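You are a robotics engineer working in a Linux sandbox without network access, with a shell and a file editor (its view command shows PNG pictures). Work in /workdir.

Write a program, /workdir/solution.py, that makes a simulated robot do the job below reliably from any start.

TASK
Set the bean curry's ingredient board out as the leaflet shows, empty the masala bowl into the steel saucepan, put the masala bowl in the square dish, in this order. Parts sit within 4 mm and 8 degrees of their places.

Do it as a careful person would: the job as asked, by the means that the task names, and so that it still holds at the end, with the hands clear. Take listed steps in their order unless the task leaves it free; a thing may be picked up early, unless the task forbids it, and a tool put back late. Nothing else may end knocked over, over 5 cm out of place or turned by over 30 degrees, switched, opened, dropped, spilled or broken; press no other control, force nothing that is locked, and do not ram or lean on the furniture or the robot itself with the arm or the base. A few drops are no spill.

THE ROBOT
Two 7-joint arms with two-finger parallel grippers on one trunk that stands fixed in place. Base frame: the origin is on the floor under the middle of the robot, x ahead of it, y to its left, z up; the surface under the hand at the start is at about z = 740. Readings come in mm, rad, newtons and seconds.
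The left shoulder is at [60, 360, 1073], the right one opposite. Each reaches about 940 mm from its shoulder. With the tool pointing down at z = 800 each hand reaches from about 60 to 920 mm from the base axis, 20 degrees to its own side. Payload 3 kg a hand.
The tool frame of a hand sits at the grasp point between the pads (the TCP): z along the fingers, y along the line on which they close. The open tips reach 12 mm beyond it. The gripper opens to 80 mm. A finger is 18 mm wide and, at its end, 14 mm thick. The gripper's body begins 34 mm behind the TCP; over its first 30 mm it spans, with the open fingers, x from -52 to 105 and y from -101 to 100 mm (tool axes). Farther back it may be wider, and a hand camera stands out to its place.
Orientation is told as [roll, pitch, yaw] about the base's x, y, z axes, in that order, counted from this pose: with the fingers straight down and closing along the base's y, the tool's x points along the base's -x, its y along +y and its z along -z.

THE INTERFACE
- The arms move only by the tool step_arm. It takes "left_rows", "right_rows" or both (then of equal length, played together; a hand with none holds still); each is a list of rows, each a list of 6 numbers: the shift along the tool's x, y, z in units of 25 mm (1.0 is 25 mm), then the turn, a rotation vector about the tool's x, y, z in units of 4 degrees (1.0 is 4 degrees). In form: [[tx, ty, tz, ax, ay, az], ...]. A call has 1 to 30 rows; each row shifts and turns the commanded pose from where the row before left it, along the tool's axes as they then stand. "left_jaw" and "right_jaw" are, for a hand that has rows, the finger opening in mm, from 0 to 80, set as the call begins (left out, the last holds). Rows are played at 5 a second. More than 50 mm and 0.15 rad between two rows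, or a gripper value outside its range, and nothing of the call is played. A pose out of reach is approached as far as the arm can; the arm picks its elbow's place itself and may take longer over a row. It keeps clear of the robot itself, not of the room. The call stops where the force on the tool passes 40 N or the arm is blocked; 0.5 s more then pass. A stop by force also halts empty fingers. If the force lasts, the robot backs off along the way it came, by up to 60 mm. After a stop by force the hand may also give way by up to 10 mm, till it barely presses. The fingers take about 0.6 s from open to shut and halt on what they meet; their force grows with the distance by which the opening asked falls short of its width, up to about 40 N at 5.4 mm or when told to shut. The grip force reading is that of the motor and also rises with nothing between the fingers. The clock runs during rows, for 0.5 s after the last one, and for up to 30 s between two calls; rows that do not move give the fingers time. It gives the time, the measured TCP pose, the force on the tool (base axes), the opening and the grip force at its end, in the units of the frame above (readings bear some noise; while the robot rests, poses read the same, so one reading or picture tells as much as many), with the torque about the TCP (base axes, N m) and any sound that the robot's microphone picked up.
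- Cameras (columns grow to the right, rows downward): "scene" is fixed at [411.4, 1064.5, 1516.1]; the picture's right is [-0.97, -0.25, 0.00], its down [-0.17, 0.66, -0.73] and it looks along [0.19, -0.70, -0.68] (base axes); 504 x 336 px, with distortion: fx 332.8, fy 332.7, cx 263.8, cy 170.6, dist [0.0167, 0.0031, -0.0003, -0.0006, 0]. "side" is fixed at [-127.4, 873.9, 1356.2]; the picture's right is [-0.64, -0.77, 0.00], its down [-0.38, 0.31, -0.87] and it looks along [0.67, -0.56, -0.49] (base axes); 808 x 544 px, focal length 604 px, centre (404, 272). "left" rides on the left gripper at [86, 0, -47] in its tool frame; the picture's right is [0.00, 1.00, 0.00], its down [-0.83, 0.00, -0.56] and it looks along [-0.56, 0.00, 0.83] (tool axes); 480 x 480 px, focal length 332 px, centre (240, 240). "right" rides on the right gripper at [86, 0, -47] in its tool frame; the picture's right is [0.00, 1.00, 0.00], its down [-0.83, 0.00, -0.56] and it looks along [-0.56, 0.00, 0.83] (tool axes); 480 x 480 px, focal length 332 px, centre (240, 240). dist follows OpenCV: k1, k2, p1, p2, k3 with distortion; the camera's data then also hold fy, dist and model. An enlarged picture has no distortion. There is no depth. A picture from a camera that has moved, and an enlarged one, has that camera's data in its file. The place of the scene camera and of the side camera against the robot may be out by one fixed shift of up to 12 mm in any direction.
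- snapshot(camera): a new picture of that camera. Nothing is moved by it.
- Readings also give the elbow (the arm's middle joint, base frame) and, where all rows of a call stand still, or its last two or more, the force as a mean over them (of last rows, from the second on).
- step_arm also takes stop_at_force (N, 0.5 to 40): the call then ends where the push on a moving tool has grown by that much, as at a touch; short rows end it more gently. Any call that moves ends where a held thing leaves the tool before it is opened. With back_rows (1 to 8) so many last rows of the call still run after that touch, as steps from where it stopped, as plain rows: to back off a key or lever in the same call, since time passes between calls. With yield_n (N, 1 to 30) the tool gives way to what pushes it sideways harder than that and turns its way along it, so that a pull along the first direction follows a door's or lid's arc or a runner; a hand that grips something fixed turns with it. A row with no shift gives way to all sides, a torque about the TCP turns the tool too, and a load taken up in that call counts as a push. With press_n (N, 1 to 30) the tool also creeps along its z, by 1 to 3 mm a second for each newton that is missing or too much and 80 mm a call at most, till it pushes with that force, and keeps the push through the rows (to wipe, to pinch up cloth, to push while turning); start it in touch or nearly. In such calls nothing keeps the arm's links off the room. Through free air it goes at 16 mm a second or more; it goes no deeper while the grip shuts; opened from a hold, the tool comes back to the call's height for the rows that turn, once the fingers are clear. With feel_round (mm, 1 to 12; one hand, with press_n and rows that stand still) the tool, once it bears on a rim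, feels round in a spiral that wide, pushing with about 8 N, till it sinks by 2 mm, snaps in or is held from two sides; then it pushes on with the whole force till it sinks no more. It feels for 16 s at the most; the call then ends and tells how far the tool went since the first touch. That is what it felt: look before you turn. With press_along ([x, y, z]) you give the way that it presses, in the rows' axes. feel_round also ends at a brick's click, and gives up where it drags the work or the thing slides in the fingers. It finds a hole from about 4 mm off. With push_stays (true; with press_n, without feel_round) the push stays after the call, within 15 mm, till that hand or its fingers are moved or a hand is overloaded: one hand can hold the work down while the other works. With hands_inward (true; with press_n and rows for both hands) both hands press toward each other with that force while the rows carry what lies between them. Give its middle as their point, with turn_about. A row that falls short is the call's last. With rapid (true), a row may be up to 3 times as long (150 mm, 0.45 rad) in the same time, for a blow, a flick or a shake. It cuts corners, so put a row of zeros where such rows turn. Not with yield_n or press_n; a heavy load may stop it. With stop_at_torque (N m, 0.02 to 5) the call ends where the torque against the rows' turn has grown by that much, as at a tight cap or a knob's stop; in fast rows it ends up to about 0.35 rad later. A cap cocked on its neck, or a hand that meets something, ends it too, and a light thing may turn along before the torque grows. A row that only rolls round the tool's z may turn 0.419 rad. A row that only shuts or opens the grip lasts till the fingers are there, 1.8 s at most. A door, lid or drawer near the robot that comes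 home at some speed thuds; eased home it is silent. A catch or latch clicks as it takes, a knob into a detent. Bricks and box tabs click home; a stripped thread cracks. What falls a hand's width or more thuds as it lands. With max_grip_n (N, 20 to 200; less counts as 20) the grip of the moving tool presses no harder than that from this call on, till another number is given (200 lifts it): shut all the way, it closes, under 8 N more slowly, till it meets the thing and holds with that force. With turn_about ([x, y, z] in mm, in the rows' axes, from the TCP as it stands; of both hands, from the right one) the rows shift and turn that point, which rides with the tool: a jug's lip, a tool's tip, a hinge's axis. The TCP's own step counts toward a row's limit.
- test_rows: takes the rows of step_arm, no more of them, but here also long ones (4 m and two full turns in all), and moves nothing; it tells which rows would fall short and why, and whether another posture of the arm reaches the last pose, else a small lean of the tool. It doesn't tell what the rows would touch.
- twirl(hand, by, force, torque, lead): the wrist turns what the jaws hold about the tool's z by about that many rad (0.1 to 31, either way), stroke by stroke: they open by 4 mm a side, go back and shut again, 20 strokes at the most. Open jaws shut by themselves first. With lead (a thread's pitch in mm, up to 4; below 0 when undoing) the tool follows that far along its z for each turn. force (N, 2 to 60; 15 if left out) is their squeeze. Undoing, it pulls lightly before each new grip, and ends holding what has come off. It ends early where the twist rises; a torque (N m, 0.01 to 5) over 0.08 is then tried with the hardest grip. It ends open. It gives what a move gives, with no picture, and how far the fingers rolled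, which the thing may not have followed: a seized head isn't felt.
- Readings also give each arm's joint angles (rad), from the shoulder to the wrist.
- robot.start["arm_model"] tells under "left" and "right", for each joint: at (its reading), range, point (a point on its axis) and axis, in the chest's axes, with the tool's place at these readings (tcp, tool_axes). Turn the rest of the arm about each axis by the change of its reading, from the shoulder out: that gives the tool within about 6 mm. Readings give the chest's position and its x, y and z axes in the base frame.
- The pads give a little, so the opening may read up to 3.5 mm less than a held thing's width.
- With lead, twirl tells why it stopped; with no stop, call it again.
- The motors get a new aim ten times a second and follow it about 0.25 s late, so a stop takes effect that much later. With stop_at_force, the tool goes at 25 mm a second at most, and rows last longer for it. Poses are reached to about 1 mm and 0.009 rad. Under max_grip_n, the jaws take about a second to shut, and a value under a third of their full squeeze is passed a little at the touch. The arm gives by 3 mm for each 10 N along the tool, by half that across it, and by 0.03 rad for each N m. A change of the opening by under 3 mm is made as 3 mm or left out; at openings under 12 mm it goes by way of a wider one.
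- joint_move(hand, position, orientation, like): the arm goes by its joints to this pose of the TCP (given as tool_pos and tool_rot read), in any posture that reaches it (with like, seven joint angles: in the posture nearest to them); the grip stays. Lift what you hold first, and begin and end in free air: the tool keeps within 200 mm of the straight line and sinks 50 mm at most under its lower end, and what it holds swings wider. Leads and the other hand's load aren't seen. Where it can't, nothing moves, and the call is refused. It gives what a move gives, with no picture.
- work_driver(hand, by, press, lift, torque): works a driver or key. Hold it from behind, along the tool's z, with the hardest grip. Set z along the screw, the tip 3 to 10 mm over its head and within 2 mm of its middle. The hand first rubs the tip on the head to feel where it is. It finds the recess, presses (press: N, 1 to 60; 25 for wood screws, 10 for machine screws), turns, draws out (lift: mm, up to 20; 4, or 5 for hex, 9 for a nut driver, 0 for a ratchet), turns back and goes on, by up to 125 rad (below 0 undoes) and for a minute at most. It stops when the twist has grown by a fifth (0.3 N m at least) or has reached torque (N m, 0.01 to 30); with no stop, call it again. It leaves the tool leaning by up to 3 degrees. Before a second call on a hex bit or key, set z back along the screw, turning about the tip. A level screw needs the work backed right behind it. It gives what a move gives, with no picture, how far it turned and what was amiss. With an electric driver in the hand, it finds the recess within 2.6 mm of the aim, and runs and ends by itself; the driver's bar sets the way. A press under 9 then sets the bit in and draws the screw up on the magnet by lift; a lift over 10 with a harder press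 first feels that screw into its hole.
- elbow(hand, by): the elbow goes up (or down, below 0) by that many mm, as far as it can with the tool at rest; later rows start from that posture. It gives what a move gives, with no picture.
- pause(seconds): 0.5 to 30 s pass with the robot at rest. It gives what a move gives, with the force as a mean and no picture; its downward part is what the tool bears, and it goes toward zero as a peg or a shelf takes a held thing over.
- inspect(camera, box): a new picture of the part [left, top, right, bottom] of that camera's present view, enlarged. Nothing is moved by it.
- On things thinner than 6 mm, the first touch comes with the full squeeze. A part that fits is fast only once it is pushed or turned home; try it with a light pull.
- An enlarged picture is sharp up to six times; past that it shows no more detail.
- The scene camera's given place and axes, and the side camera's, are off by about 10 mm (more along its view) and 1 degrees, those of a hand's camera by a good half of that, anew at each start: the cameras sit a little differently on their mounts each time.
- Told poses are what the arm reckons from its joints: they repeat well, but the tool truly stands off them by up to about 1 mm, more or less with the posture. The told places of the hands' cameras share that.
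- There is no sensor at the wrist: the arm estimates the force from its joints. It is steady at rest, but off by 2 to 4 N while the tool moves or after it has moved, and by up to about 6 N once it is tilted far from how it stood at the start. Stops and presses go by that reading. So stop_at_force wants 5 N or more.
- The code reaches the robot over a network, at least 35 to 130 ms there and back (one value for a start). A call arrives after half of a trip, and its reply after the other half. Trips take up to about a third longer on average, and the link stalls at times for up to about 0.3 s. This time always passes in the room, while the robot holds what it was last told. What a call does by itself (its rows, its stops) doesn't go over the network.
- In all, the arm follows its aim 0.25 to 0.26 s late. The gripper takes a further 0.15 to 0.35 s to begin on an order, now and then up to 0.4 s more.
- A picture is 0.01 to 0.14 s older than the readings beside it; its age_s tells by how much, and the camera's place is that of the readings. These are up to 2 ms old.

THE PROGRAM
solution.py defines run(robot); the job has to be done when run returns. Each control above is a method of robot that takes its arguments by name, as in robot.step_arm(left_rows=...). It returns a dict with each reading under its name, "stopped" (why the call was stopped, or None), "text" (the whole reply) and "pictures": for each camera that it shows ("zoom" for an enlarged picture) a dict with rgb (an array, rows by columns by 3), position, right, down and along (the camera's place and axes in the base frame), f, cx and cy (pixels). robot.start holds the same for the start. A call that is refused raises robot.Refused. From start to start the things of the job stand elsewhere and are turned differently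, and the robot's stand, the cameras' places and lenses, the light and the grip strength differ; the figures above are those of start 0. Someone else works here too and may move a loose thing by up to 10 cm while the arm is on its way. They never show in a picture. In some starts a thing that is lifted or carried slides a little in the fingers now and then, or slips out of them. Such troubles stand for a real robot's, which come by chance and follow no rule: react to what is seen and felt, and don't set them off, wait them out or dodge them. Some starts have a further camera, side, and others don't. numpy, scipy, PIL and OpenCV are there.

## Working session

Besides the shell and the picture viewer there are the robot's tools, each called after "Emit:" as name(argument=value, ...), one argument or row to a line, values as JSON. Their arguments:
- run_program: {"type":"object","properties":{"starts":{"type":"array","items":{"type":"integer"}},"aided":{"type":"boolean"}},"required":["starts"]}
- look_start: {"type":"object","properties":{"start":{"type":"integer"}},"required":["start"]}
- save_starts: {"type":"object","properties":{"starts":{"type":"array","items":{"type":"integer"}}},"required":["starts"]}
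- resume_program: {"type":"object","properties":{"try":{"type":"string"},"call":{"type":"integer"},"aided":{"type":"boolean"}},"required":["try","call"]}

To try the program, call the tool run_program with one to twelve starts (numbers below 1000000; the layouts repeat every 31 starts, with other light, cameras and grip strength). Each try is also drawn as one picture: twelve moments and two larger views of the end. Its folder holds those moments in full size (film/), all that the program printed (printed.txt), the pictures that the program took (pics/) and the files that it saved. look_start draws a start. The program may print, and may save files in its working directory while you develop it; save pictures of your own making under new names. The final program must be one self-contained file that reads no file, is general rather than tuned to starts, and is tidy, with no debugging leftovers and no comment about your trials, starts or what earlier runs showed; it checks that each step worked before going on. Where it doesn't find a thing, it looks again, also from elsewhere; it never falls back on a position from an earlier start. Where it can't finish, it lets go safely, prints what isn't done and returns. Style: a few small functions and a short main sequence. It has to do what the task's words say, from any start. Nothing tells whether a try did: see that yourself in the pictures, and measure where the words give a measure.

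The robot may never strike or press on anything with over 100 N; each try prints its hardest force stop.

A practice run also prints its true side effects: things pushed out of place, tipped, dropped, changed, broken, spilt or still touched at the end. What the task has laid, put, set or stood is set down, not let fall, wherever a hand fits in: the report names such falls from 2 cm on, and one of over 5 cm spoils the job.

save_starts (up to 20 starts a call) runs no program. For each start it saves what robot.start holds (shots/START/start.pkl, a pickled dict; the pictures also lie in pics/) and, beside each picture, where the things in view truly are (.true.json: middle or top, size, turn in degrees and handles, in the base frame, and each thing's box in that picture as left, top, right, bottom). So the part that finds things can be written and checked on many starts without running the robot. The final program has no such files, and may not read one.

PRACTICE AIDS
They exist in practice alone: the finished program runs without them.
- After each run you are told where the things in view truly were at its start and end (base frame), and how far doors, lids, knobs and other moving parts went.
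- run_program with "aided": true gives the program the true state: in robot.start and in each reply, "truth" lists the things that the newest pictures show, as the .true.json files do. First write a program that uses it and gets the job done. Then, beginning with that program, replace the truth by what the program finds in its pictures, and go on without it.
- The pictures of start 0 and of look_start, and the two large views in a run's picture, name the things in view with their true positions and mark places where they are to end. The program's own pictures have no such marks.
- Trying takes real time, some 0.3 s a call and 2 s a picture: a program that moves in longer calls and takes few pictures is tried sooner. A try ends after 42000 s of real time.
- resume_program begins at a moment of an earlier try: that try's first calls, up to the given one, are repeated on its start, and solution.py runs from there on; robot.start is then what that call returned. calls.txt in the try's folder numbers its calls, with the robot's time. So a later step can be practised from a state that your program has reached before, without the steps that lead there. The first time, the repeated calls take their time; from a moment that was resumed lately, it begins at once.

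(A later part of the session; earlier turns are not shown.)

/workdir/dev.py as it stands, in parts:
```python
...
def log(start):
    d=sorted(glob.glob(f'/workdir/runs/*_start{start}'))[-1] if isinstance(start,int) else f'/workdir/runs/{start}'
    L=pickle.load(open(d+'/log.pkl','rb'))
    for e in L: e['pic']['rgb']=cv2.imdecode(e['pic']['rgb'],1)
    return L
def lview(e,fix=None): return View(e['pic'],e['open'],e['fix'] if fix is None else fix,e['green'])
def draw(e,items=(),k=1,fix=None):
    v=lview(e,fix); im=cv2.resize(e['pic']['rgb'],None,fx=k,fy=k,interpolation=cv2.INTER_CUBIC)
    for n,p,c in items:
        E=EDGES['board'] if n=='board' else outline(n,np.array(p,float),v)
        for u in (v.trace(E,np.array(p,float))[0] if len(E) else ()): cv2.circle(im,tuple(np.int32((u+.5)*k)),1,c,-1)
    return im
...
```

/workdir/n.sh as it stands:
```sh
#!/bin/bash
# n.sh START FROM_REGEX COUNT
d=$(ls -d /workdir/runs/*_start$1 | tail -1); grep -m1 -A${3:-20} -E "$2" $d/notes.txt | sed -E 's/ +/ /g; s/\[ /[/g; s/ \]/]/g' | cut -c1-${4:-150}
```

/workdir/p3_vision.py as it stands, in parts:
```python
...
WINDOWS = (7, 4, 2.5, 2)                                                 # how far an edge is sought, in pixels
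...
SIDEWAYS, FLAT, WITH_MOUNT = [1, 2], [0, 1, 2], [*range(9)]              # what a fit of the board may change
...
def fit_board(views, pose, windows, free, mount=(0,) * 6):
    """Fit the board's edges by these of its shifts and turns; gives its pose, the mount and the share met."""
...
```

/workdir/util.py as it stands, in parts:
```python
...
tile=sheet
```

Emit:
run_program(
  starts=[124,125,126,127,128,129,130,131,132,133,134,135],
)

```text
start 124: the program ran to its end; ended at 602 s after 423 calls; force stops 0; side effects: none; picture: runs/023_start124/film.png
truly, at the start (base frame, mm): ingredient board middle [568.0, 249.0, 749.0], turned -94.0 degrees; curry spoon middle [417.0, 578.0, 747.0], turned 94.0 degrees; oil cruet middle [758.0, 377.0, 797.0], turned -7.0 degrees; pepper grinder middle [775.0, 276.0, 795.0], turned -3.0 degrees; salt cellar middle [790.0, 546.0, 776.0], turned -102.0 degrees; tomato jug middle [797.0, 142.0, 778.0], turned -179.0 degrees; chickpea pot middle [508.0, 506.0, 765.0], turned -135.0 degrees; butter bean pot middle [542.0, 609.0, 765.0], turned -118.0 degrees; baked bean pot middle [648.0, 618.0, 765.0], turned -63.0 degrees; chilli dish middle [757.0, 471.0, 755.0], turned 178.0 degrees; masala bowl middle [654.0, -31.0, 757.0], turned 20.0 degrees; steel saucepan middle [733.0, -226.0, 795.0], turned -19.0 degrees; saucer top [477.0, -164.0, 744.0], turned -99.0 degrees; square dish middle [477.0, -164.0, 746.0], turned -99.0 degrees; cork mat middle [680.0, -178.0, 744.0], turned -98.0 degrees
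truly, at the end (base frame, mm): ingredient board middle [568.0, 249.0, 749.0], turned -94.0 degrees; curry spoon middle [481.0, 253.0, 758.0], turned -94.0 degrees; oil cruet middle [660.0, 372.0, 808.0], turned -11.0 degrees; pepper grinder middle [656.0, 290.0, 806.0], turned 3.0 degrees; salt cellar middle [649.0, 213.0, 787.0], turned -96.0 degrees; tomato jug middle [642.0, 115.0, 789.0], turned -95.0 degrees; chickpea pot middle [573.0, 377.0, 776.0], turned -169.0 degrees; butter bean pot middle [567.0, 292.0, 776.0], turned 178.0 degrees; baked bean pot middle [562.0, 207.0, 776.0], turned -76.0 degrees; chilli dish middle [554.0, 120.0, 766.0], turned -76.0 degrees; masala bowl middle [479.0, -164.0, 761.0], turned -160.0 degrees; steel saucepan middle [733.0, -226.0, 795.0], turned -19.0 degrees; saucer top [477.0, -164.0, 744.0], turned -99.0 degrees
Trouble: the hand does not hold the baked beans
Trouble: did not get the spoon to the right place
Done.

start 125: the program ran to its end; ended at 684 s after 449 calls; force stops 0; side effects: none; picture: runs/023_start125/film.png
truly, at the start (base frame, mm): ingredient board middle [570.0, -6.0, 749.0], turned 92.0 degrees; curry spoon middle [648.0, 262.0, 747.0], turned 21.0 degrees; oil cruet middle [781.0, 25.0, 797.0], turned 99.0 degrees; pepper grinder middle [812.0, 245.0, 795.0], turned -72.0 degrees; salt cellar middle [592.0, 449.0, 776.0], turned 98.0 degrees; tomato jug middle [800.0, -134.0, 778.0], turned -63.0 degrees; chickpea pot middle [458.0, 531.0, 765.0], turned -177.0 degrees; butter bean pot middle [457.0, 307.0, 765.0], turned 180.0 degrees; baked bean pot middle [597.0, 381.0, 765.0], turned 179.0 degrees; chilli dish middle [487.0, 426.0, 755.0], turned -104.0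 degrees; masala bowl middle [472.0, -249.0, 757.0], turned -80.0 degrees; steel saucepan middle [709.0, -357.0, 796.0], turned 164.0 degrees; saucer top [471.0, -376.0, 744.0], turned -96.0 degrees; cork mat middle [652.0, -308.0, 744.0], turned -91.0 degrees; square dish middle [471.0, -376.0, 746.0], turned -96.0 degrees
truly, at the end (base frame, mm): ingredient board middle [570.0, -6.0, 749.0], turned 92.0 degrees; curry spoon middle [657.0, 0.0, 758.0], turned 92.0 degrees; oil cruet middle [491.0, -137.0, 808.0], turned 20.0 degrees; pepper grinder middle [487.0, -56.0, 806.0], turned -100.0 degrees; salt cellar middle [486.0, 23.0, 787.0], turned 120.0 degrees; tomato jug middle [481.0, 120.0, 789.0], turned 94.0 degrees; chickpea pot middle [578.0, -133.0, 776.0], turned 25.0 degrees; butter bean pot middle [575.0, -48.0, 776.0], turned 85.0 degrees; baked bean pot middle [573.0, 39.0, 776.0], turned -118.0 degrees; chilli dish middle [570.0, 124.0, 766.0], turned 108.0 degrees; masala bowl middle [472.0, -376.0, 761.0], turned -140.0 degrees; steel saucepan middle [709.0, -357.0, 796.0], turned 164.0 degrees; saucer top [471.0, -376.0, 744.0], turned -96.0 degrees; square dish middle [471.0, -376.0, 746.0], turned -96.0 degrees
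Trouble: no longer see the butter beans at the same place
Trouble: did not get the spoon to the right place
Trouble: the hand does not hold the spoon
Trouble: the hand does not hold the spoon
Done.

start 126: the program ran to its end; ended at 606 s after 409 calls; force stops 0; side effects: none; picture: runs/023_start126/film.png
truly, at the start (base frame, mm): ingredient board middle [594.0, 163.0, 749.0], turned -91.0 degrees; curry spoon middle [536.0, 397.0, 747.0], turned -5.0 degrees; oil cruet middle [694.0, 462.0, 797.0], turned 6.0 degrees; pepper grinder middle [494.0, 653.0, 795.0], turned 23.0 degrees; salt cellar middle [490.0, 474.0, 776.0], turned 59.0 degrees; tomato jug middle [788.0, 280.0, 778.0], turned -135.0 degrees; chickpea pot middle [672.0, 556.0, 765.0], turned -120.0 degrees; butter bean pot middle [399.0, 254.0, 765.0], turned 100.0 degrees; baked bean pot middle [795.0, 452.0, 765.0], turned 86.0 degrees; chilli dish middle [555.0, 566.0, 755.0], turned -154.0 degrees; masala bowl middle [501.0, -93.0, 757.0], turned -86.0 degrees; steel saucepan middle [738.0, -172.0, 795.0], turned -19.0 degrees; saucer top [487.0, -261.0, 744.0], turned -68.0 degrees
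truly, at the end (base frame, mm): ingredient board middle [594.0, 163.0, 749.0], turned -91.0 degrees; curry spoon middle [508.0, 165.0, 758.0], turned -92.0 degrees; oil cruet middle [681.0, 291.0, 808.0], turned -5.0 degrees; pepper grinder middle [678.0, 209.0, 806.0], turned 41.0 degrees; salt cellar middle [678.0, 131.0, 787.0], turned 108.0 degrees; tomato jug middle [675.0, 32.0, 789.0], turned -91.0 degrees; chickpea pot middle [592.0, 293.0, 776.0], turned 179.0 degrees; butter bean pot middle [590.0, 207.0, 776.0], turned -111.0 degrees; baked bean pot middle [588.0, 120.0, 776.0], turned 75.0 degrees; chilli dish middle [587.0, 34.0, 766.0], turned -6.0 degrees; masala bowl middle [489.0, -262.0, 761.0], turned 74.0 degrees; steel saucepan middle [738.0, -172.0, 795.0], turned -19.0 degrees; saucer top [487.0, -261.0, 744.0], turned -68.0 degrees
Trouble: no longer see the jug at the same place
Done.

start 127: the program ran to its end; ended at 622 s after 421 calls; force stops 0; side effects: none; picture: runs/023_start127/film.png
truly, at the start (base frame, mm): ingredient board middle [536.0, 10.0, 749.0], turned -90.0 degrees; curry spoon middle [519.0, 229.0, 747.0], turned 0.0 degrees; oil cruet middle [718.0, 131.0, 797.0], turned 172.0 degrees; pepper grinder middle [643.0, 486.0, 795.0], turned 51.0 degrees; salt cellar middle [706.0, 252.0, 776.0], turned 48.0 degrees; tomato jug middle [743.0, -43.0, 778.0], turned -97.0 degrees; chickpea pot middle [607.0, 408.0, 765.0], turned 170.0 degrees; butter bean pot middle [402.0, 350.0, 765.0], turned -113.0 degrees; baked bean pot middle [585.0, 320.0, 765.0], turned 82.0 degrees; chilli dish middle [421.0, 494.0, 755.0], turned -68.0 degrees; masala bowl middle [352.0, -86.0, 757.0], turned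 0.0 degrees; steel saucepan middle [793.0, -273.0, 787.0], turned -99.0 degrees; saucer top [428.0, -314.0, 744.0], turned -167.0 degrees
truly, at the end (base frame, mm): ingredient board middle [536.0, 10.0, 749.0], turned -90.0 degrees; curry spoon middle [449.0, 8.0, 758.0], turned -90.0 degrees; oil cruet middle [621.0, 138.0, 808.0], turned 162.0 degrees; pepper grinder middle [621.0, 58.0, 806.0], turned 41.0 degrees; salt cellar middle [621.0, -21.0, 787.0], turned 38.0 degrees; tomato jug middle [620.0, -120.0, 789.0], turned -90.0 degrees; chickpea pot middle [532.0, 139.0, 776.0], turned -150.0 degrees; butter bean pot middle [532.0, 53.0, 776.0], turned 28.0 degrees; baked bean pot middle [531.0, -32.0, 776.0], turned 41.0 degrees; chilli dish middle [532.0, -119.0, 766.0], turned 121.0 degrees; masala bowl middle [429.0, -314.0, 761.0], turned 0.0 degrees; steel saucepan middle [793.0, -273.0, 787.0], turned -99.0 degrees; saucer top [428.0, -314.0, 744.0], turned -167.0 degrees; square dish middle [428.0, -314.0, 746.0], turned -167.0 degrees
Trouble: no longer see the jug at the same place
Done.

start 128: the program ran to its end; ended at 923 s after 645 calls; force stops 0; side effects: none; picture: runs/023_start128/film.png
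truly, at the start (base frame, mm): ingredient board middle [586.0, 110.0, 749.0], turned -90.0 degrees; curry spoon middle [553.0, 357.0, 747.0], turned -4.0 degrees; oil cruet middle [521.0, 499.0, 797.0], turned 118.0 degrees; pepper grinder middle [422.0, 229.0, 795.0], turned -34.0 degrees; salt cellar middle [724.0, 351.0, 776.0], turned 91.0 degrees; tomato jug middle [776.0, 81.0, 778.0], turned 7.0 degrees; chickpea pot middle [693.0, 564.0, 765.0], turned 85.0 degrees; butter bean pot middle [577.0, 604.0, 765.0], turned 40.0 degrees; baked bean pot middle [818.0, 485.0, 765.0], turned -48.0 degrees; chilli dish middle [442.0, 507.0, 755.0], turned -85.0 degrees; masala bowl middle [418.0, 111.0, 757.0], turned -176.0 degrees; steel saucepan middle [761.0, -285.0, 795.0], turned -33.0 degrees; saucer top [465.0, -246.0, 744.0], turned 31.0 degrees
truly, at the end (base frame, mm): ingredient board middle [589.0, 110.0, 749.0], turned -90.0 degrees; curry spoon middle [504.0, 115.0, 761.0], turned -90.0 degrees; oil cruet middle [673.0, 240.0, 808.0], turned 108.0 degrees; pepper grinder middle [672.0, 157.0, 806.0], turned -14.0 degrees; salt cellar middle [673.0, 79.0, 787.0], turned 101.0 degrees; tomato jug middle [673.0, -18.0, 789.0], turned -92.0 degrees; chickpea pot middle [584.0, 240.0, 776.0], turned 15.0 degrees; butter bean pot middle [584.0, 154.0, 776.0], turned -10.0 degrees; baked bean pot middle [585.0, 67.0, 776.0], turned -67.0 degrees; chilli dish middle [585.0, -19.0, 766.0], turned 46.0 degrees; masala bowl middle [418.0, 111.0, 757.0], turned -176.0 degrees; steel saucepan middle [761.0, -285.0, 795.0], turned -33.0 degrees; saucer top [465.0, -246.0, 744.0], turned 31.0 degrees
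Trouble: the board is no longer where it was
Trouble: no longer see the jug at the same place
Trouble: the board is no longer where it was
Trouble: did not get the spoon to the right place
Trouble: the board is no longer where it was
Trouble: did not get the spoon to the right place
Trouble: the board is no longer where it was
Trouble: did not get the spoon to the right place
Trouble: did not get the spoon to the right place
Not done: set out the spoon, empty the masala bowl, put the bowl in the dish

start 129: the program ran to its end; ended at 707 s after 453 calls; force stops 0; side effects: none; picture: runs/023_start129/film.png
truly, at the start (base frame, mm): ingredient board middle [667.0, 63.0, 749.0], turned -89.0 degrees; curry spoon middle [565.0, 289.0, 747.0], turned 3.0 degrees; oil cruet middle [736.0, 531.0, 797.0], turned -10.0 degrees; pepper grinder middle [878.0, 203.0, 795.0], turned 172.0 degrees; salt cellar middle [631.0, 372.0, 776.0], turned 117.0 degrees; tomato jug middle [853.0, 52.0, 778.0], turned 103.0 degrees; chickpea pot middle [748.0, 303.0, 765.0], turned -68.0 degrees; butter bean pot middle [539.0, 374.0, 765.0], turned -61.0 degrees; baked bean pot middle [869.0, 439.0, 765.0], turned -140.0 degrees; chilli dish middle [621.0, 490.0, 755.0], turned 151.0 degrees; masala bowl middle [508.0, -213.0, 757.0], turned -45.0 degrees; steel saucepan middle [778.0, -366.0, 795.0], turned -83.0 degrees; saucer top [549.0, -363.0, 744.0], turned -92.0 degrees
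truly, at the end (base frame, mm): ingredient board middle [666.0, 64.0, 749.0], turned -90.0 degrees; curry spoon middle [579.0, 65.0, 758.0], turned -90.0 degrees; oil cruet middle [749.0, 193.0, 808.0], turned 1.0 degrees; pepper grinder middle [749.0, 111.0, 806.0], turned -158.0 degrees; salt cellar middle [750.0, 34.0, 787.0], turned 88.0 degrees; tomato jug middle [750.0, -65.0, 789.0], turned -89.0 degrees; chickpea pot middle [661.0, 194.0, 776.0], turned -77.0 degrees; butter bean pot middle [663.0, 107.0, 776.0], turned 29.0 degrees; baked bean pot middle [663.0, 21.0, 776.0], turned -106.0 degrees; chilli dish middle [662.0, -64.0, 766.0], turned -156.0 degrees; masala bowl middle [548.0, -362.0, 761.0], turned -65.0 degrees; steel saucepan middle [778.0, -366.0, 795.0], turned -83.0 degrees; saucer top [549.0, -363.0, 744.0], turned -92.0 degrees; square dish middle [549.0, -363.0, 746.0], turned -92.0 degrees
Trouble: the hand does not hold the baked beans
Done.

start 130: the program ran to its end; ended at 582 s after 397 calls; force stops 0; side effects: none; picture: runs/023_start130/film.png
truly, at the start (base frame, mm): ingredient board middle [594.0, 151.0, 749.0], turned -90.0 degrees; curry spoon middle [534.0, 404.0, 747.0], turned -3.0 degrees; oil cruet middle [802.0, 53.0, 797.0], turned -63.0 degrees; pepper grinder middle [530.0, 588.0, 795.0], turned 99.0 degrees; salt cellar middle [803.0, 592.0, 776.0], turned 177.0 degrees; tomato jug middle [816.0, 294.0, 778.0], turned 61.0 degrees; chickpea pot middle [567.0, 671.0, 765.0], turned 138.0 degrees; butter bean pot middle [509.0, 509.0, 765.0], turned -79.0 degrees; baked bean pot middle [769.0, 410.0, 765.0], turned 48.0 degrees; chilli dish middle [666.0, 507.0, 755.0], turned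 -89.0 degrees; masala bowl middle [516.0, -92.0, 757.0], turned 152.0 degrees; steel saucepan middle [736.0, -250.0, 790.0], turned -8.0 degrees; saucer top [483.0, -225.0, 744.0], turned -116.0 degrees
truly, at the end (base frame, mm): ingredient board middle [594.0, 151.0, 749.0], turned -90.0 degrees; curry spoon middle [509.0, 151.0, 758.0], turned -90.0 degrees; oil cruet middle [678.0, 281.0, 808.0], turned 19.0 degrees; pepper grinder middle [677.0, 198.0, 806.0], turned 79.0 degrees; salt cellar middle [678.0, 120.0, 787.0], turned -173.0 degrees; tomato jug middle [679.0, 22.0, 789.0], turned -89.0 degrees; chickpea pot middle [590.0, 280.0, 776.0], turned 158.0 degrees; butter bean pot middle [590.0, 195.0, 776.0], turned -70.0 degrees; baked bean pot middle [591.0, 108.0, 776.0], turned 118.0 degrees; chilli dish middle [591.0, 22.0, 766.0], turned 11.0 degrees; masala bowl middle [484.0, -225.0, 761.0], turned 32.0 degrees; steel saucepan middle [736.0, -250.0, 790.0], turned -8.0 degrees; saucer top [483.0, -225.0, 744.0], turned -116.0 degrees
Done.

start 131: the program ran to its end; ended at 611 s after 409 calls; force stops 0; side effects: none; picture: runs/023_start131/film.png
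truly, at the start (base frame, mm): ingredient board middle [544.0, -11.0, 749.0], turned -92.0 degrees; curry spoon middle [420.0, 350.0, 747.0], turned 108.0 degrees; oil cruet middle [565.0, 218.0, 797.0], turned -28.0 degrees; pepper grinder middle [716.0, 253.0, 795.0], turned -119.0 degrees; salt cellar middle [785.0, 27.0, 776.0], turned -158.0 degrees; tomato jug middle [737.0, -159.0, 778.0], turned 94.0 degrees; chickpea pot middle [801.0, 278.0, 765.0], turned 180.0 degrees; butter bean pot middle [567.0, 459.0, 765.0], turned 60.0 degrees; baked bean pot middle [705.0, 371.0, 765.0], turned 86.0 degrees; chilli dish middle [609.0, 348.0, 755.0], turned -40.0 degrees; masala bowl middle [467.0, -284.0, 757.0], turned 8.0 degrees; steel saucepan middle [760.0, -415.0, 795.0], turned -121.0 degrees; saucer top [466.0, -459.0, 744.0], turned -75.0 degrees
truly, at the end (base frame, mm): ingredient board middle [544.0, -11.0, 749.0], turned -92.0 degrees; curry spoon middle [459.0, -7.0, 758.0], turned -92.0 degrees; oil cruet middle [633.0, 114.0, 808.0], turned -30.0 degrees; pepper grinder middle [629.0, 33.0, 806.0], turned -101.0 degrees; salt cellar middle [627.0, -45.0, 787.0], turned -109.0 degrees; tomato jug middle [622.0, -143.0, 789.0], turned -92.0 degrees; chickpea pot middle [546.0, 119.0, 776.0], turned 178.0 degrees; butter bean pot middle [542.0, 32.0, 776.0], turned 68.0 degrees; baked bean pot middle [539.0, -54.0, 776.0], turned 63.0 degrees; chilli dish middle [536.0, -140.0, 766.0], turned -3.0 degrees; masala bowl middle [467.0, -460.0, 761.0], turned 8.0 degrees; steel saucepan middle [760.0, -415.0, 795.0], turned -121.0 degrees; saucer top [466.0, -459.0, 744.0], turned -75.0 degrees; square dish middle [466.0, -459.0, 746.0], turned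 -75.0 degrees
Done.

start 132: the program ran to its end; ended at 713 s after 438 calls; force stops 0; side effects: none; picture: runs/023_start132/film.png
truly, at the start (base frame, mm): ingredient board middle [676.0, -61.0, 749.0], turned -89.0 degrees; curry spoon middle [688.0, 170.0, 747.0], turned -3.0 degrees; oil cruet middle [857.0, 412.0, 797.0], turned -77.0 degrees; pepper grinder middle [888.0, 194.0, 795.0], turned -134.0 degrees; salt cellar middle [866.0, 19.0, 776.0], turned -168.0 degrees; tomato jug middle [898.0, -89.0, 778.0], turned -160.0 degrees; chickpea pot middle [688.0, 462.0, 765.0], turned -36.0 degrees; butter bean pot middle [542.0, 257.0, 765.0], turned -9.0 degrees; baked bean pot middle [836.0, 302.0, 765.0], turned -4.0 degrees; chilli dish middle [681.0, 328.0, 755.0], turned -15.0 degrees; masala bowl middle [553.0, -346.0, 757.0], turned -113.0 degrees; steel saucepan middle [864.0, -492.0, 788.0], turned -74.0 degrees; saucer top [565.0, -466.0, 744.0], turned -96.0 degrees
truly, at the end (base frame, mm): ingredient board middle [676.0, -61.0, 749.0], turned -88.0 degrees; curry spoon middle [590.0, -64.0, 758.0], turned -88.0 degrees; oil cruet middle [756.0, 71.0, 808.0], turned -86.0 degrees; pepper grinder middle [757.0, -12.0, 806.0], turned -123.0 degrees; salt cellar middle [761.0, -89.0, 787.0], turned 74.0 degrees; tomato jug middle [764.0, -189.0, 789.0], turned -90.0 degrees; chickpea pot middle [668.0, 67.0, 776.0], turned 25.0 degrees; butter bean pot middle [670.0, -19.0, 776.0], turned 2.0 degrees; baked bean pot middle [673.0, -105.0, 776.0], turned 27.0 degrees; chilli dish middle [675.0, -191.0, 766.0], turned -84.0 degrees; masala bowl middle [566.0, -464.0, 761.0], turned -134.0 degrees; steel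 saucepan middle [864.0, -492.0, 788.0], turned -74.0 degrees; saucer top [565.0, -466.0, 744.0], turned -96.0 degrees; square dish middle [565.0, -466.0, 746.0], turned -96.0 degrees
Done.

start 133: the program ran to its end; ended at 583 s after 397 calls; force stops 0; side effects: none; picture: runs/023_start133/film.png
truly, at the start (base frame, mm): ingredient board middle [625.0, 117.0, 749.0], turned -89.0 degrees; curry spoon middle [591.0, 353.0, 747.0], turned 2.0 degrees; oil cruet middle [876.0, 202.0, 797.0], turned 171.0 degrees; pepper grinder middle [485.0, 617.0, 795.0], turned -178.0 degrees; salt cellar middle [655.0, 502.0, 776.0], turned 51.0 degrees; tomato jug middle [850.0, 94.0, 778.0], turned -50.0 degrees; chickpea pot middle [808.0, 293.0, 765.0], turned 149.0 degrees; butter bean pot middle [810.0, 406.0, 765.0], turned 80.0 degrees; baked bean pot middle [598.0, 591.0, 765.0], turned -170.0 degrees; chilli dish middle [506.0, 452.0, 755.0], turned -45.0 degrees; masala bowl middle [554.0, -132.0, 757.0], turned -160.0 degrees; steel saucepan middle [848.0, -326.0, 788.0], turned -65.0 degrees; saucer top [520.0, -258.0, 744.0], turned -85.0 degrees; square dish middle [520.0, -258.0, 746.0], turned -85.0 degrees
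truly, at the end (base frame, mm): ingredient board middle [625.0, 117.0, 749.0], turned -89.0 degrees; curry spoon middle [539.0, 114.0, 758.0], turned -88.0 degrees; oil cruet middle [706.0, 246.0, 808.0], turned 92.0 degrees; pepper grinder middle [707.0, 166.0, 806.0], turned -167.0 degrees; salt cellar middle [710.0, 86.0, 787.0], turned -18.0 degrees; tomato jug middle [711.0, -13.0, 789.0], turned -88.0 degrees; chickpea pot middle [617.0, 246.0, 776.0], turned -90.0 degrees; butter bean pot middle [620.0, 159.0, 776.0], turned 82.0 degrees; baked bean pot middle [621.0, 73.0, 776.0], turned 12.0 degrees; chilli dish middle [623.0, -13.0, 766.0], turned -13.0 degrees; masala bowl middle [524.0, -261.0, 761.0], turned -161.0 degrees; steel saucepan middle [848.0, -326.0, 788.0], turned -65.0 degrees; saucer top [520.0, -258.0, 744.0], turned -85.0 degrees
Done.

start 134: the program ran to its end; ended at 581 s after 397 calls; force stops 0; side effects: none; picture: runs/023_start134/film.png
truly, at the start (base frame, mm): ingredient board middle [651.0, 149.0, 749.0], turned -89.0 degrees; curry spoon middle [632.0, 383.0, 747.0], turned -3.0 degrees; oil cruet middle [824.0, 313.0, 797.0], turned 2.0 degrees; pepper grinder middle [571.0, 455.0, 795.0], turned -94.0 degrees; salt cellar middle [526.0, 634.0, 776.0], turned -12.0 degrees; tomato jug middle [844.0, 116.0, 778.0], turned -104.0 degrees; chickpea pot middle [630.0, 550.0, 765.0], turned -90.0 degrees; butter bean pot middle [706.0, 502.0, 765.0], turned -93.0 degrees; baked bean pot middle [823.0, 489.0, 765.0], turned 100.0 degrees; chilli dish middle [517.0, 556.0, 755.0], turned -57.0 degrees; masala bowl middle [550.0, -103.0, 757.0], turned 28.0 degrees; steel saucepan middle [827.0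, -180.0, 795.0], turned -12.0 degrees; saucer top [528.0, -237.0, 744.0], turned -106.0 degrees; cork mat middle [710.0, -166.0, 744.0], turned -97.0 degrees; square dish middle [528.0, -237.0, 746.0], turned -106.0 degrees
truly, at the end (base frame, mm): ingredient board middle [651.0, 149.0, 749.0], turned -89.0 degrees; curry spoon middle [565.0, 148.0, 758.0], turned -89.0 degrees; oil cruet middle [732.0, 281.0, 808.0], turned 24.0 degrees; pepper grinder middle [733.0, 197.0, 806.0], turned -82.0 degrees; salt cellar middle [736.0, 121.0, 787.0], turned -31.0 degrees; tomato jug middle [739.0, 21.0, 789.0], turned -90.0 degrees; chickpea pot middle [643.0, 279.0, 776.0], turned 171.0 degrees; butter bean pot middle [646.0, 193.0, 776.0], turned -52.0 degrees; baked bean pot middle [648.0, 107.0, 776.0], turned 92.0 degrees; chilli dish middle [651.0, 21.0, 766.0], turned 115.0 degrees; masala bowl middle [529.0, -239.0, 761.0], turned 28.0 degrees; steel saucepan middle [827.0, -180.0, 795.0], turned -12.0 degrees; saucer top [528.0, -237.0, 744.0], turned -106.0 degrees
Done.

start 135: the program ran to its end; ended at 645 s after 433 calls; force stops 0; side effects: none; picture: runs/023_start135/film.png
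truly, at the start (base frame, mm): ingredient board middle [599.0, 19.0, 749.0], turned -92.0 degrees; curry spoon middle [626.0, 238.0, 747.0], turned 0.0 degrees; oil cruet middle [800.0, 250.0, 797.0], turned 111.0 degrees; pepper grinder middle [690.0, 512.0, 795.0], turned -146.0 degrees; salt cellar middle [817.0, 395.0, 776.0], turned -149.0 degrees; tomato jug middle [826.0, -80.0, 778.0], turned 11.0 degrees; chickpea pot middle [617.0, 409.0, 765.0], turned 165.0 degrees; butter bean pot middle [509.0, 355.0, 765.0], turned -49.0 degrees; baked bean pot middle [555.0, 535.0, 765.0], turned 148.0 degrees; chilli dish middle [634.0, 318.0, 755.0], turned -120.0 degrees; masala bowl middle [492.0, -252.0, 757.0], turned -154.0 degrees; steel saucepan middle [787.0, -347.0, 792.0], turned -89.0 degrees; saucer top [524.0, -368.0, 744.0], turned -97.0 degrees
truly, at the end (base frame, mm): ingredient board middle [599.0, 19.0, 749.0], turned -92.0 degrees; curry spoon middle [511.0, 20.0, 758.0], turned -93.0 degrees; oil cruet middle [688.0, 143.0, 808.0], turned 99.0 degrees; pepper grinder middle [684.0, 62.0, 806.0], turned -119.0 degrees; salt cellar middle [682.0, -17.0, 787.0], turned -141.0 degrees; tomato jug middle [677.0, -114.0, 789.0], turned -92.0 degrees; chickpea pot middle [600.0, 147.0, 776.0], turned 143.0 degrees; butter bean pot middle [596.0, 61.0, 776.0], turned -41.0 degrees; baked bean pot middle [592.0, -25.0, 776.0], turned -75.0 degrees; chilli dish middle [590.0, -111.0, 766.0], turned -94.0 degrees; masala bowl middle [524.0, -368.0, 761.0], turned -174.0 degrees; steel saucepan middle [787.0, -347.0, 792.0], turned -89.0 degrees; saucer top [524.0, -368.0, 744.0], turned -97.0 degrees; square dish middle [524.0, -368.0, 746.0],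 turned -97.0 degrees
Trouble: did not get the spoon to the right place
Trouble: the hand does not hold the spoon
Trouble: the hand does not hold the spoon
Done.
```

```bash
cd /workdir
f(){ sed -E 's/ +/ /g; s/\[ /[/g; s/ \]/]/g; s/ T None//' | cut -c1-150; }; grep -n "fit_board" runs/023_start128/notes.txt | head -30 | f; ./n.sh 128 'is_set baked' 70 | sed 's/ T None//'
```

```text
1:86.5 fit_board 13 [585. 110.3 -90.] 0.99
2:86.5 fit_board 13 [576.9 110.2 90.] 0.38
3:86.5 fit_board 13 [585.2 110.3 -90.] 0.99
4:131.8 fit_board 19 [587.7 111.3 -89.9] 0.95
5:131.8 fit_board 19 [579.8 111.2 90.3] 0.39
6:131.8 fit_board 19 [586.6 110.3 -89.9] 0.81
10:162.9 fit_board 22 [586.8 110.6 -89.7] 0.71
11:165.7 fit_board 23 [586.7 110.5 -89.7] 0.57
12:165.7 fit_board 23 [586.7 110.5 -89.7] 0.58
14:186.9 fit_board 25 [587.4 113.5 -89.7] 0.89
18:211.5 fit_board 28 [586.2 110.2 -90.] 1.0
19:214.3 fit_board 29 [586.4 110. -90.1] 0.84
22:224.6 fit_board 30 [587.6 110.8 -89.6] 0.83
27:248.8 fit_board 33 [585.4 110.6 -90.] 0.9
28:251.7 fit_board 34 [585.5 110.5 -90.] 0.72
31:261.3 fit_board 35 [588. 110.9 -89.6] 0.98
43:312.3 fit_board 44 [586.1 110.3 -89.9] 0.82
44:315.1 fit_board 45 [586.2 110.2 -89.9] 0.63
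45:315.1 fit_board 45 [586.1 110.2 -89.9] 0.65
51:329.8 fit_board 47 [586.7 110.4 -89.6] 0.78
56:354.7 fit_board 50 [586.3 109.5 -89.8] 0.79
57:357.5 fit_board 51 [586.6 109.4 -89.9] 0.58
58:357.5 fit_board 51 [586.3 109.5 -89.8] 0.59
60:380.8 fit_board 53 [587.8 113.2 -89.6] 0.89
64:409.9 fit_board 56 [586.3 110. -89.8] 0.91
65:412.9 fit_board 57 [586.2 110.1 -89.8] 0.76
68:423.1 fit_board 58 [586.2 110.2 -89.6] 0.91
73:450.3 fit_board 61 [586.2 110.1 -90.1] 0.98
74:453.2 fit_board 62 [586.4 110.1 -90.] 0.88
77:463.3 fit_board 63 [586.3 111.4 -89.7] 1.0
581.1 is_set baked beans [1. -0.3 0. 70.1]
586.4 sight 79 spoon [554.3 357.2 740. -4.1 0.] d [-4.4 -0.5]
593.9 sight 80 spoon [553. 356.9 740. -4.5 0.] d [-1.3 -0.3]
601.0 pick spoon left [-30. 0. 14.5 0. 0.] [-30.3 -0.1 14.7 0.1 0.1] 12.8 28.0
607.1 fit_board 81 [586.5 110.5 -90.2] 0.95
609.9 fit_board 82 [586.5 110.5 -90.6] 0.74
613.3 lower -0.3
620.7 sight 83 spoon [503.1 114.2 751. -89.9 0.] d [2.6 2.7]
620.7 fit_board 83 [587.5 111.9 -89.7] 0.9
620.7 is_set spoon [1.7 2.8 0. -0.2]
625.6 sight 84 spoon [503.2 114. 751. -90. 0.] d [0.1 -0.2]
625.6 fit_board 84 [587.6 111.8 -89.7] 0.92
625.6 is_set spoon [1.7 2.7 0. -0.3]
625.6 plan_detour spoon [440. -140. 740. 0.3 0.]
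632.4 sight 85 spoon [502. 112.7 751. -90.3 0.] d [-1.2 -1.3]
639.5 pick spoon left [20. 0. 14.5 0. 0.] [20.1 -0. 21.5 -0.1 -0.2] 11.5 26.5
646.6 lower -0.3
654.0 sight 86 spoon [441.7 -138.2 740. 1.1 0.] d [1.7 1.8]
658.8 sight 87 spoon [442. -138.5 740. 360.4 0.] d [0.4 -0.2]
666.0 pick spoon left [20. 0. 14.5 0. 0.] [19.8 -0. 14.6 -0.1 -0.1] 11.5 26.0
671.7 fit_board 88 [587.5 111.8 -90.4] 0.83
674.6 fit_board 89 [588.3 111.8 -90.6] 0.59
674.6 fit_board 89 [588.3 111.8 -90.7] 0.6
683.0 lower 0.2
697.2 fit_board 91 [587.1 111.7 -89.7] 0.96
703.1 sight 92 spoon [441. -137. 740. 1.6 0.] d [-0.8 1.4]
707.9 sight 93 spoon [441. -138. 740. 1.4 0.] d [-0. -1.]
715.1 pick spoon left [20. 0. 14.5 0. 0.] [19.5 0.1 13.7 0.2 0.1] 11.8 26.4
720.8 fit_board 94 [587.8 111.7 -90.4] 0.9
723.7 fit_board 95 [587.8 111.7 -90.5] 0.87
727.1 lower 0.3
734.5 sight 96 spoon [504.7 114.6 751. -89.5 0.] d [2.9 2.1]
734.5 fit_board 96 [588.5 111.8 -89.5] 0.94
734.5 is_set spoon [2.2 3.6 0. -0.]
739.2 sight 97 spoon [504.6 114.9 751. -89.4 0.] d [-0.1 0.3]
739.2 fit_board 97 [588.2 112.1 -89.6] 0.88
739.2 is_set spoon [2.4 3.5 0. 0.1]
739.2 plan_detour spoon [440. -140. 740. 0.4 0.]
746.3 sight 98 spoon [503.4 113. 751. -89.8 0.] d [-1.2 -2.]
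753.4 pick spoon left [20. 0. 14.5 0. 0.] [20. 0. 21.5 0.1 -0.] 11.5 26.4
760.5 lower 0.3
768.1 sight 99 spoon [442.4 -138.7 740. 1.1 0.] d [2.4 1.3]
772.9 sight 100 spoon [442.8 -139.7 740. 0.8 0.] d [0.3 -0.9]
780.1 pick spoon left [20. 0. 14.5 0. 0.] [19.9 0.1 15.3 0.2 0.2] 11.5 26.0
785.7 fit_board 101 [588.3 112.1 -90.3] 0.85
788.5 fit_board 102 [589. 112.1 -90.6] 0.64
788.5 fit_board 102 [589. 112.1 -90.6] 0.62
796.8 lower 0.6
811.3 fit_board 104 [588. 111. -89.6] 0.94
817.2 sight 105 spoon [442.4 -138.2 740. 1.9 0.] d [-0.2 1.1]
823.0 sight 106 spoon [442.9 -138.7 740. 1.4 0.] d [0.5 -0.6]
830.1 pick spoon left [20. 0. 14.5 0. 0.] [20.3 0. 14.5 0. 0.3] 11.5 26.1
835.8 fit_board 107 [588.3 111.1 -90.4] 0.85
838.6 fit_board 108 [588.8 111. -90.6] 0.73
842.0 lower -0.3
849.3 sight 109 spoon [504.6 114.4 751. -89.8 0.] d [1.8 2.4]
849.3 fit_board 109 [588.8 112.3 -89.6] 0.9
849.3 is_set spoon [1.8 2.8 0. -0.2]
854.1 sight 110 spoon [504.9 114.4 751. -89.8 0.] d [0.3 0.1]
854.1 fit_board 110 [589.1 112. -89.5] 0.91
854.1 is_set spoon [1.8 3.1 0. -0.3]
854.1 plan_detour spoon [520. 380. 740. 0.5 0.]
861.4 sight 111 spoon [503.9 112.4 751. -90.2 0.] d [-1. -2.]
868.4 pick spoon left [20. 0. 14.5 0. 0.] [20.4 0. 21.6 0. 0.] 11.5 26.8
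875.6 lower 0.0
883.4 sight 112 spoon [520.6 381.3 740. 361.7 0.] d [0.6 1.3]
888.8 sight 113 spoon [521.2 379.7 740. 361.3 0.] d [0.6 -1.6]
895.8 pick spoon left [20. 0. 14.5 0. 0.] [20.1 0. 13.4 -359.9 -0.2] 12.0 20.8
901.6 fit_board 114 [589. 112. -90.4] 0.85
904.4 fit_board 115 [589.3 112. -90.5] 0.74
907.6 lower 0.5
```

```bash
cd /workdir && for s in 124 125 135; do echo == $s; ./n.sh $s 'is_set baked' 45 | sed 's/ T None//' | sed -n '2,/sight .* pan/p'; done
```

```text
== 124
444.8 sight 65 spoon [415.5 577.5 740. 94.4 0.] d [-0.5 5.]
450.8 sight 66 spoon [415.7 577. 740. 94.4 0.] d [0.2 -0.5]
457.9 pick spoon left [20. 0. 14.5 0. 0.] [19.9 0.1 14.3 0.2 0.1] 11.6 26.5
467.3 fit_board 67 [566.6 248. -94.1] 0.98
469.8 fit_board 68 [566.8 248. -94.1] 0.96
473.1 lower 0.2
479.9 sight 69 spoon [479. 252.9 751. -93.7 0.] d [-2. -1.3]
479.9 fit_board 69 [566.3 249.3 -94.] 0.97
479.9 is_set spoon [-1.5 -2.3 0. 0.3]
484.3 sight 70 spoon [479.2 253.1 751. -93.7 0.] d [0.2 0.2]
484.3 fit_board 70 [566.4 249. -94.] 0.94
484.3 is_set spoon [-1.3 -1.9 0. 0.3]
484.3 is_set spoon [-1.3 -1.9 0. 0.3]
491.3 sight 71 pan [670.5 -205.6 740. 340.1 0.] d [2.4 -2.8]
== 125
512.0 sight 65 spoon [648.2 263.7 740. 20.9 0.] d [-5.8 -0.7]
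530.7 sight 66 spoon [646. 260.4 740. 20.9 0.] d [-2.2 -3.3]
537.4 pick spoon right [-50. 0. 16.9 0. -20.] [-49.7 -0. 15.7 0. -20.] 12.9 20.8
542.9 fit_board 67 [569.6 -4.3 92.1] 0.87
545.5 fit_board 68 [569.5 -4.3 92.1] 0.82
548.5 lower 0.9
556.3 sight 69 spoon [656.1 0.2 751. 92.6 0.] d [0.6 1.3]
556.3 fit_board 69 [569.7 -5.5 92.1] 0.99
556.3 is_set spoon [0.4 2.5 0. 0.5]
560.7 sight 70 spoon [655.9 0.2 751. 92.6 0.] d [-0.2 0.]
560.7 fit_board 70 [569.5 -5.3 92.1] 1.0
560.7 is_set spoon [0.4 2.4 0. 0.5]
560.7 plan_detour spoon [760. -100. 740. 92.1 0.]
568.6 sight 71 spoon [655.6 -1.6 751. 92. 0.] d [-0.3 -1.8]
574.0 pick TROUBLE the hand does not hold the spoon
581.8 sight 72 spoon [656.6 0.1 751. 92.5 0.] d [-0. 8.5]
581.8 fit_board 72 [569.6 -5.4 92.1] 1.0
581.8 is_set spoon [1.1 2.4 0. 0.3]
581.8 plan_detour spoon [760. -100. 740. 92.1 0.]
588.9 sight 73 spoon [656.3 -1.4 751. 92.1 0.] d [-0.4 -1.5]
594.6 pick TROUBLE the hand does not hold the spoon
602.4 sight 74 spoon [656.7 0. 751. 92.3 0.] d [-0.3 8.4]
602.4 fit_board 74 [569.7 -5.6 92.1] 0.97
602.4 is_set spoon [1. 2.5 0. 0.2]
602.4 is_set spoon [1. 2.5 0. 0.2]
609.1 sight 75 pan [770.3 -374.3 740. 165.2 0.] d [8.9 -0.4]
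== 135
470.6 sight 62 spoon [625.6 236.6 740. 360. 0.] d [-5.3 -1.2]
475.7 sight 63 spoon [624.9 236.6 740. 360. 0.] d [-0.8 0.]
482.4 pick spoon left [-90. 0. 14.5 0. 0.] [-90.8 -0.5 14.9 -359.7 -0.1] 12.9 16.9
488.5 fit_board 64 [598.4 16.8 -92.4] 0.91
491.0 fit_board 65 [598.4 16.8 -92.4] 0.86
494.2 lower -0.3
501.4 sight 66 spoon [510.5 18.6 751. -92.3 0.] d [-1.9 -1.8]
501.4 fit_board 66 [597.8 17.3 -92.5] 0.98
501.4 is_set spoon [-1.3 -2.4 0. 0.1]
505.8 sight 67 spoon [510.7 18.8 751. -92.3 0.] d [0.1 0.2]
505.8 fit_board 67 [597.9 17.4 -92.5] 0.96
505.8 is_set spoon [-1.3 -2.4 0. 0.2]
505.8 plan_detour spoon [600. 300. 740. -2.5 0.]
512.9 sight 68 spoon [511.6 17.8 751. -92.7 0.] d [0.9 -1.]
522.8 pick TROUBLE the hand does not hold the spoon
530.7 sight 69 spoon [510.5 18.7 751. -92.4 0.] d [-1.6 -7.3]
530.7 fit_board 69 [597.7 17.3 -92.5] 0.96
530.7 is_set spoon [-1.3 -2.3 0. 0.1]
530.7 plan_detour spoon [520. 300. 740. -2.5 0.]
537.4 sight 70 spoon [511.6 17.9 751. -92.8 0.] d [1.2 -0.8]
547.3 pick TROUBLE the hand does not hold the spoon
555.2 sight 71 spoon [510.4 18.7 751. -92.6 0.] d [-1.4 -7.4]
555.2 fit_board 71 [597.9 17.3 -92.5] 0.98
555.2 is_set spoon [-1.5 -2.4 0. -0.1]
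555.2 is_set spoon [-1.5 -2.4 0. -0.1]
571.3 sight 72 pan [785.8 -279.6 740. 273.1 0.] d [15.2 8.8]
```

```bash
cd /workdir && cat t_cal2.py | head -40; cat > t1.py <<'E'
from dev import *
L=log(128)
B=np.array([586.2,110.2,740,-90,0])
print([ (i,e['hand'],e['fix']) for i,e in enumerate(L) if i in (20,21,22)], [e['fix'] for e in L if e['hand']=='right'][-1])
fix=[e['fix'] for e in L if e['hand']=='left'][-1]
idx=[0,1,2,3,14,15,16,17,18,19]
for i in idx:
    v=lview(L[i],fix); b,_,s=fit_board([v],B,WINDOWS,FLAT); print(i,L[i]['pose'],b[[0,1,3]],round(s,2), np.degrees(L[i]['q']).round())
tile([draw(L[i],[('board',B,(255,0,0))],1,fix) for i in idx[4:]],3,'a')
E
python3 t1.py
```

```text
from dev import *
import sys,re
def errs(run,L,hand,m,b):
    out=[]
    for i,e in enumerate(L):
        if e['hand']==hand and e['tag']=='look' and e['load'] in PLACES and e['load']!='spoon' and over_board(e['pose'],b) and e['pose'][2]<900:
            n=e['load']; v=lview(e,m); v.hide(placed(placed((body(n)-e['hold'][:3])@axes(np.r_[0,0,0,e['hold'][3:]]),np.zeros(5)),e['pose']).reshape(-1,16,3))
            v=v.without(without(e['world'],n)); q,_,s=fit_board([v],b,WIDE_WINDOWS,FLAT)
            T=e['truth']['board']; T0=L[8]['truth']['board']
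            if s>.6: out.append(np.r_[(place_of(n,q)-place_of(n,b))[:2]-(T-T0)[:2],s])
    return np.array(out).reshape(-1,3)
for run in sys.argv[1:]:
    L=log(run); T=L[8]['truth']['board']; b0=np.r_[T[:2],740,T[3],0]; s=run[-3:]
    for name,sets in (('4',{'right':range(8,12),'left':range(12,16)}),('8',{'right':[*range(4,12)],'left':[0,1,2,3,*range(12,16)]})):
        s+=f'\n  {name}:'
        for hand in ('right','left'):
            b,m,sup=fit_board([lview(L[i],np.zeros(6)) for i in sets[hand]],b0,WIDE_WINDOWS,WITH_MOUNT); E=errs(run,L,hand,m,b)
            s+=f' {hand[0]} d{(b-b0)[[0,1,3]].round(1)} sup {sup:.2f} roll {m[5]:5.2f} n{len(E):2} '+(f'rms {np.sqrt((E[:,:2]**2).sum(1).mean()):.1f} max {np.hypot(*E[:,:2].T).max():.1f}' if len(E) else '')
    print(re.sub(r'\[ *','[',re.sub(r'(?<=[\d.]) +(?=[-\d\]])',' ',s)),flush=True)
[(20, 'left', array([-2.94,  5.68, 13.82,  0.18,  0.25, -0.68])), (21, 'left', array([-2.94,  5.68, 13.82,  0.18,  0.25, -0.68])), (22, 'left', array([-2.94,  5.68, 13.82,  0.18,  0.25, -0.68]))] [0. 0. 0. 0. 0. 0.]
0 [ 419.8   170.3  1150.     -0.11    0.11] [586.73 110.88 -89.79] 1.0 [ 10. -29.  15. 134.   8.  74.  21.]
1 [ 680.2   200.4  1130.7     0.17   11.97] [586.69 110.27 -89.75] 0.98 [ 5. 24. 11. 75. -2. 93. 16.]
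2 [ 679.9   520.6  1128.4     0.16   11.97] [586.31 109.71 -89.83] 1.0 [-14.  24.   1.  75.  -3.  93. -13.]
3 [ 420.1   560.5  1149.9    -0.29    0.  ] [584.5  110.33 -89.91] 1.0 [-21. -27.  -7. 134.  -3.  73. -27.]
14 [ 572.4    67.5  1010.7  -105.31   33.92] [587.81 112.   -89.66] 0.89 [ 15.  21.  27. 103. -40.  80. -48.]
15 [ 557.     81.7  1012.     44.94   14.9 ] [586.91 110.48 -89.83] 0.98 [ 11.  10.  15. 115.  13.  61.  64.]
16 [567.5   93.9  891.4   45.18   4.81] [586.21 110.28 -90.03] 0.9 [ 14.  20.  13. 121.   0.  41.  72.]
17 [565.2  122.   891.1  -29.79   5.21] [586.6  110.39 -90.02] 0.96 [  2.  20.  24. 121. -12.  46.   3.]
18 [ 591.3   133.1   891.6  -105.11    4.7 ] [586.46 110.13 -90.03] 0.78 [ -7.  23.  32. 120. -25.  43. -64.]
19 [ 608.5   110.5   891.5  -180.2     4.87] [586.59 109.76 -89.93] 0.71 [ -17.   29.   43.  118.  -34.   41. -132.]
```

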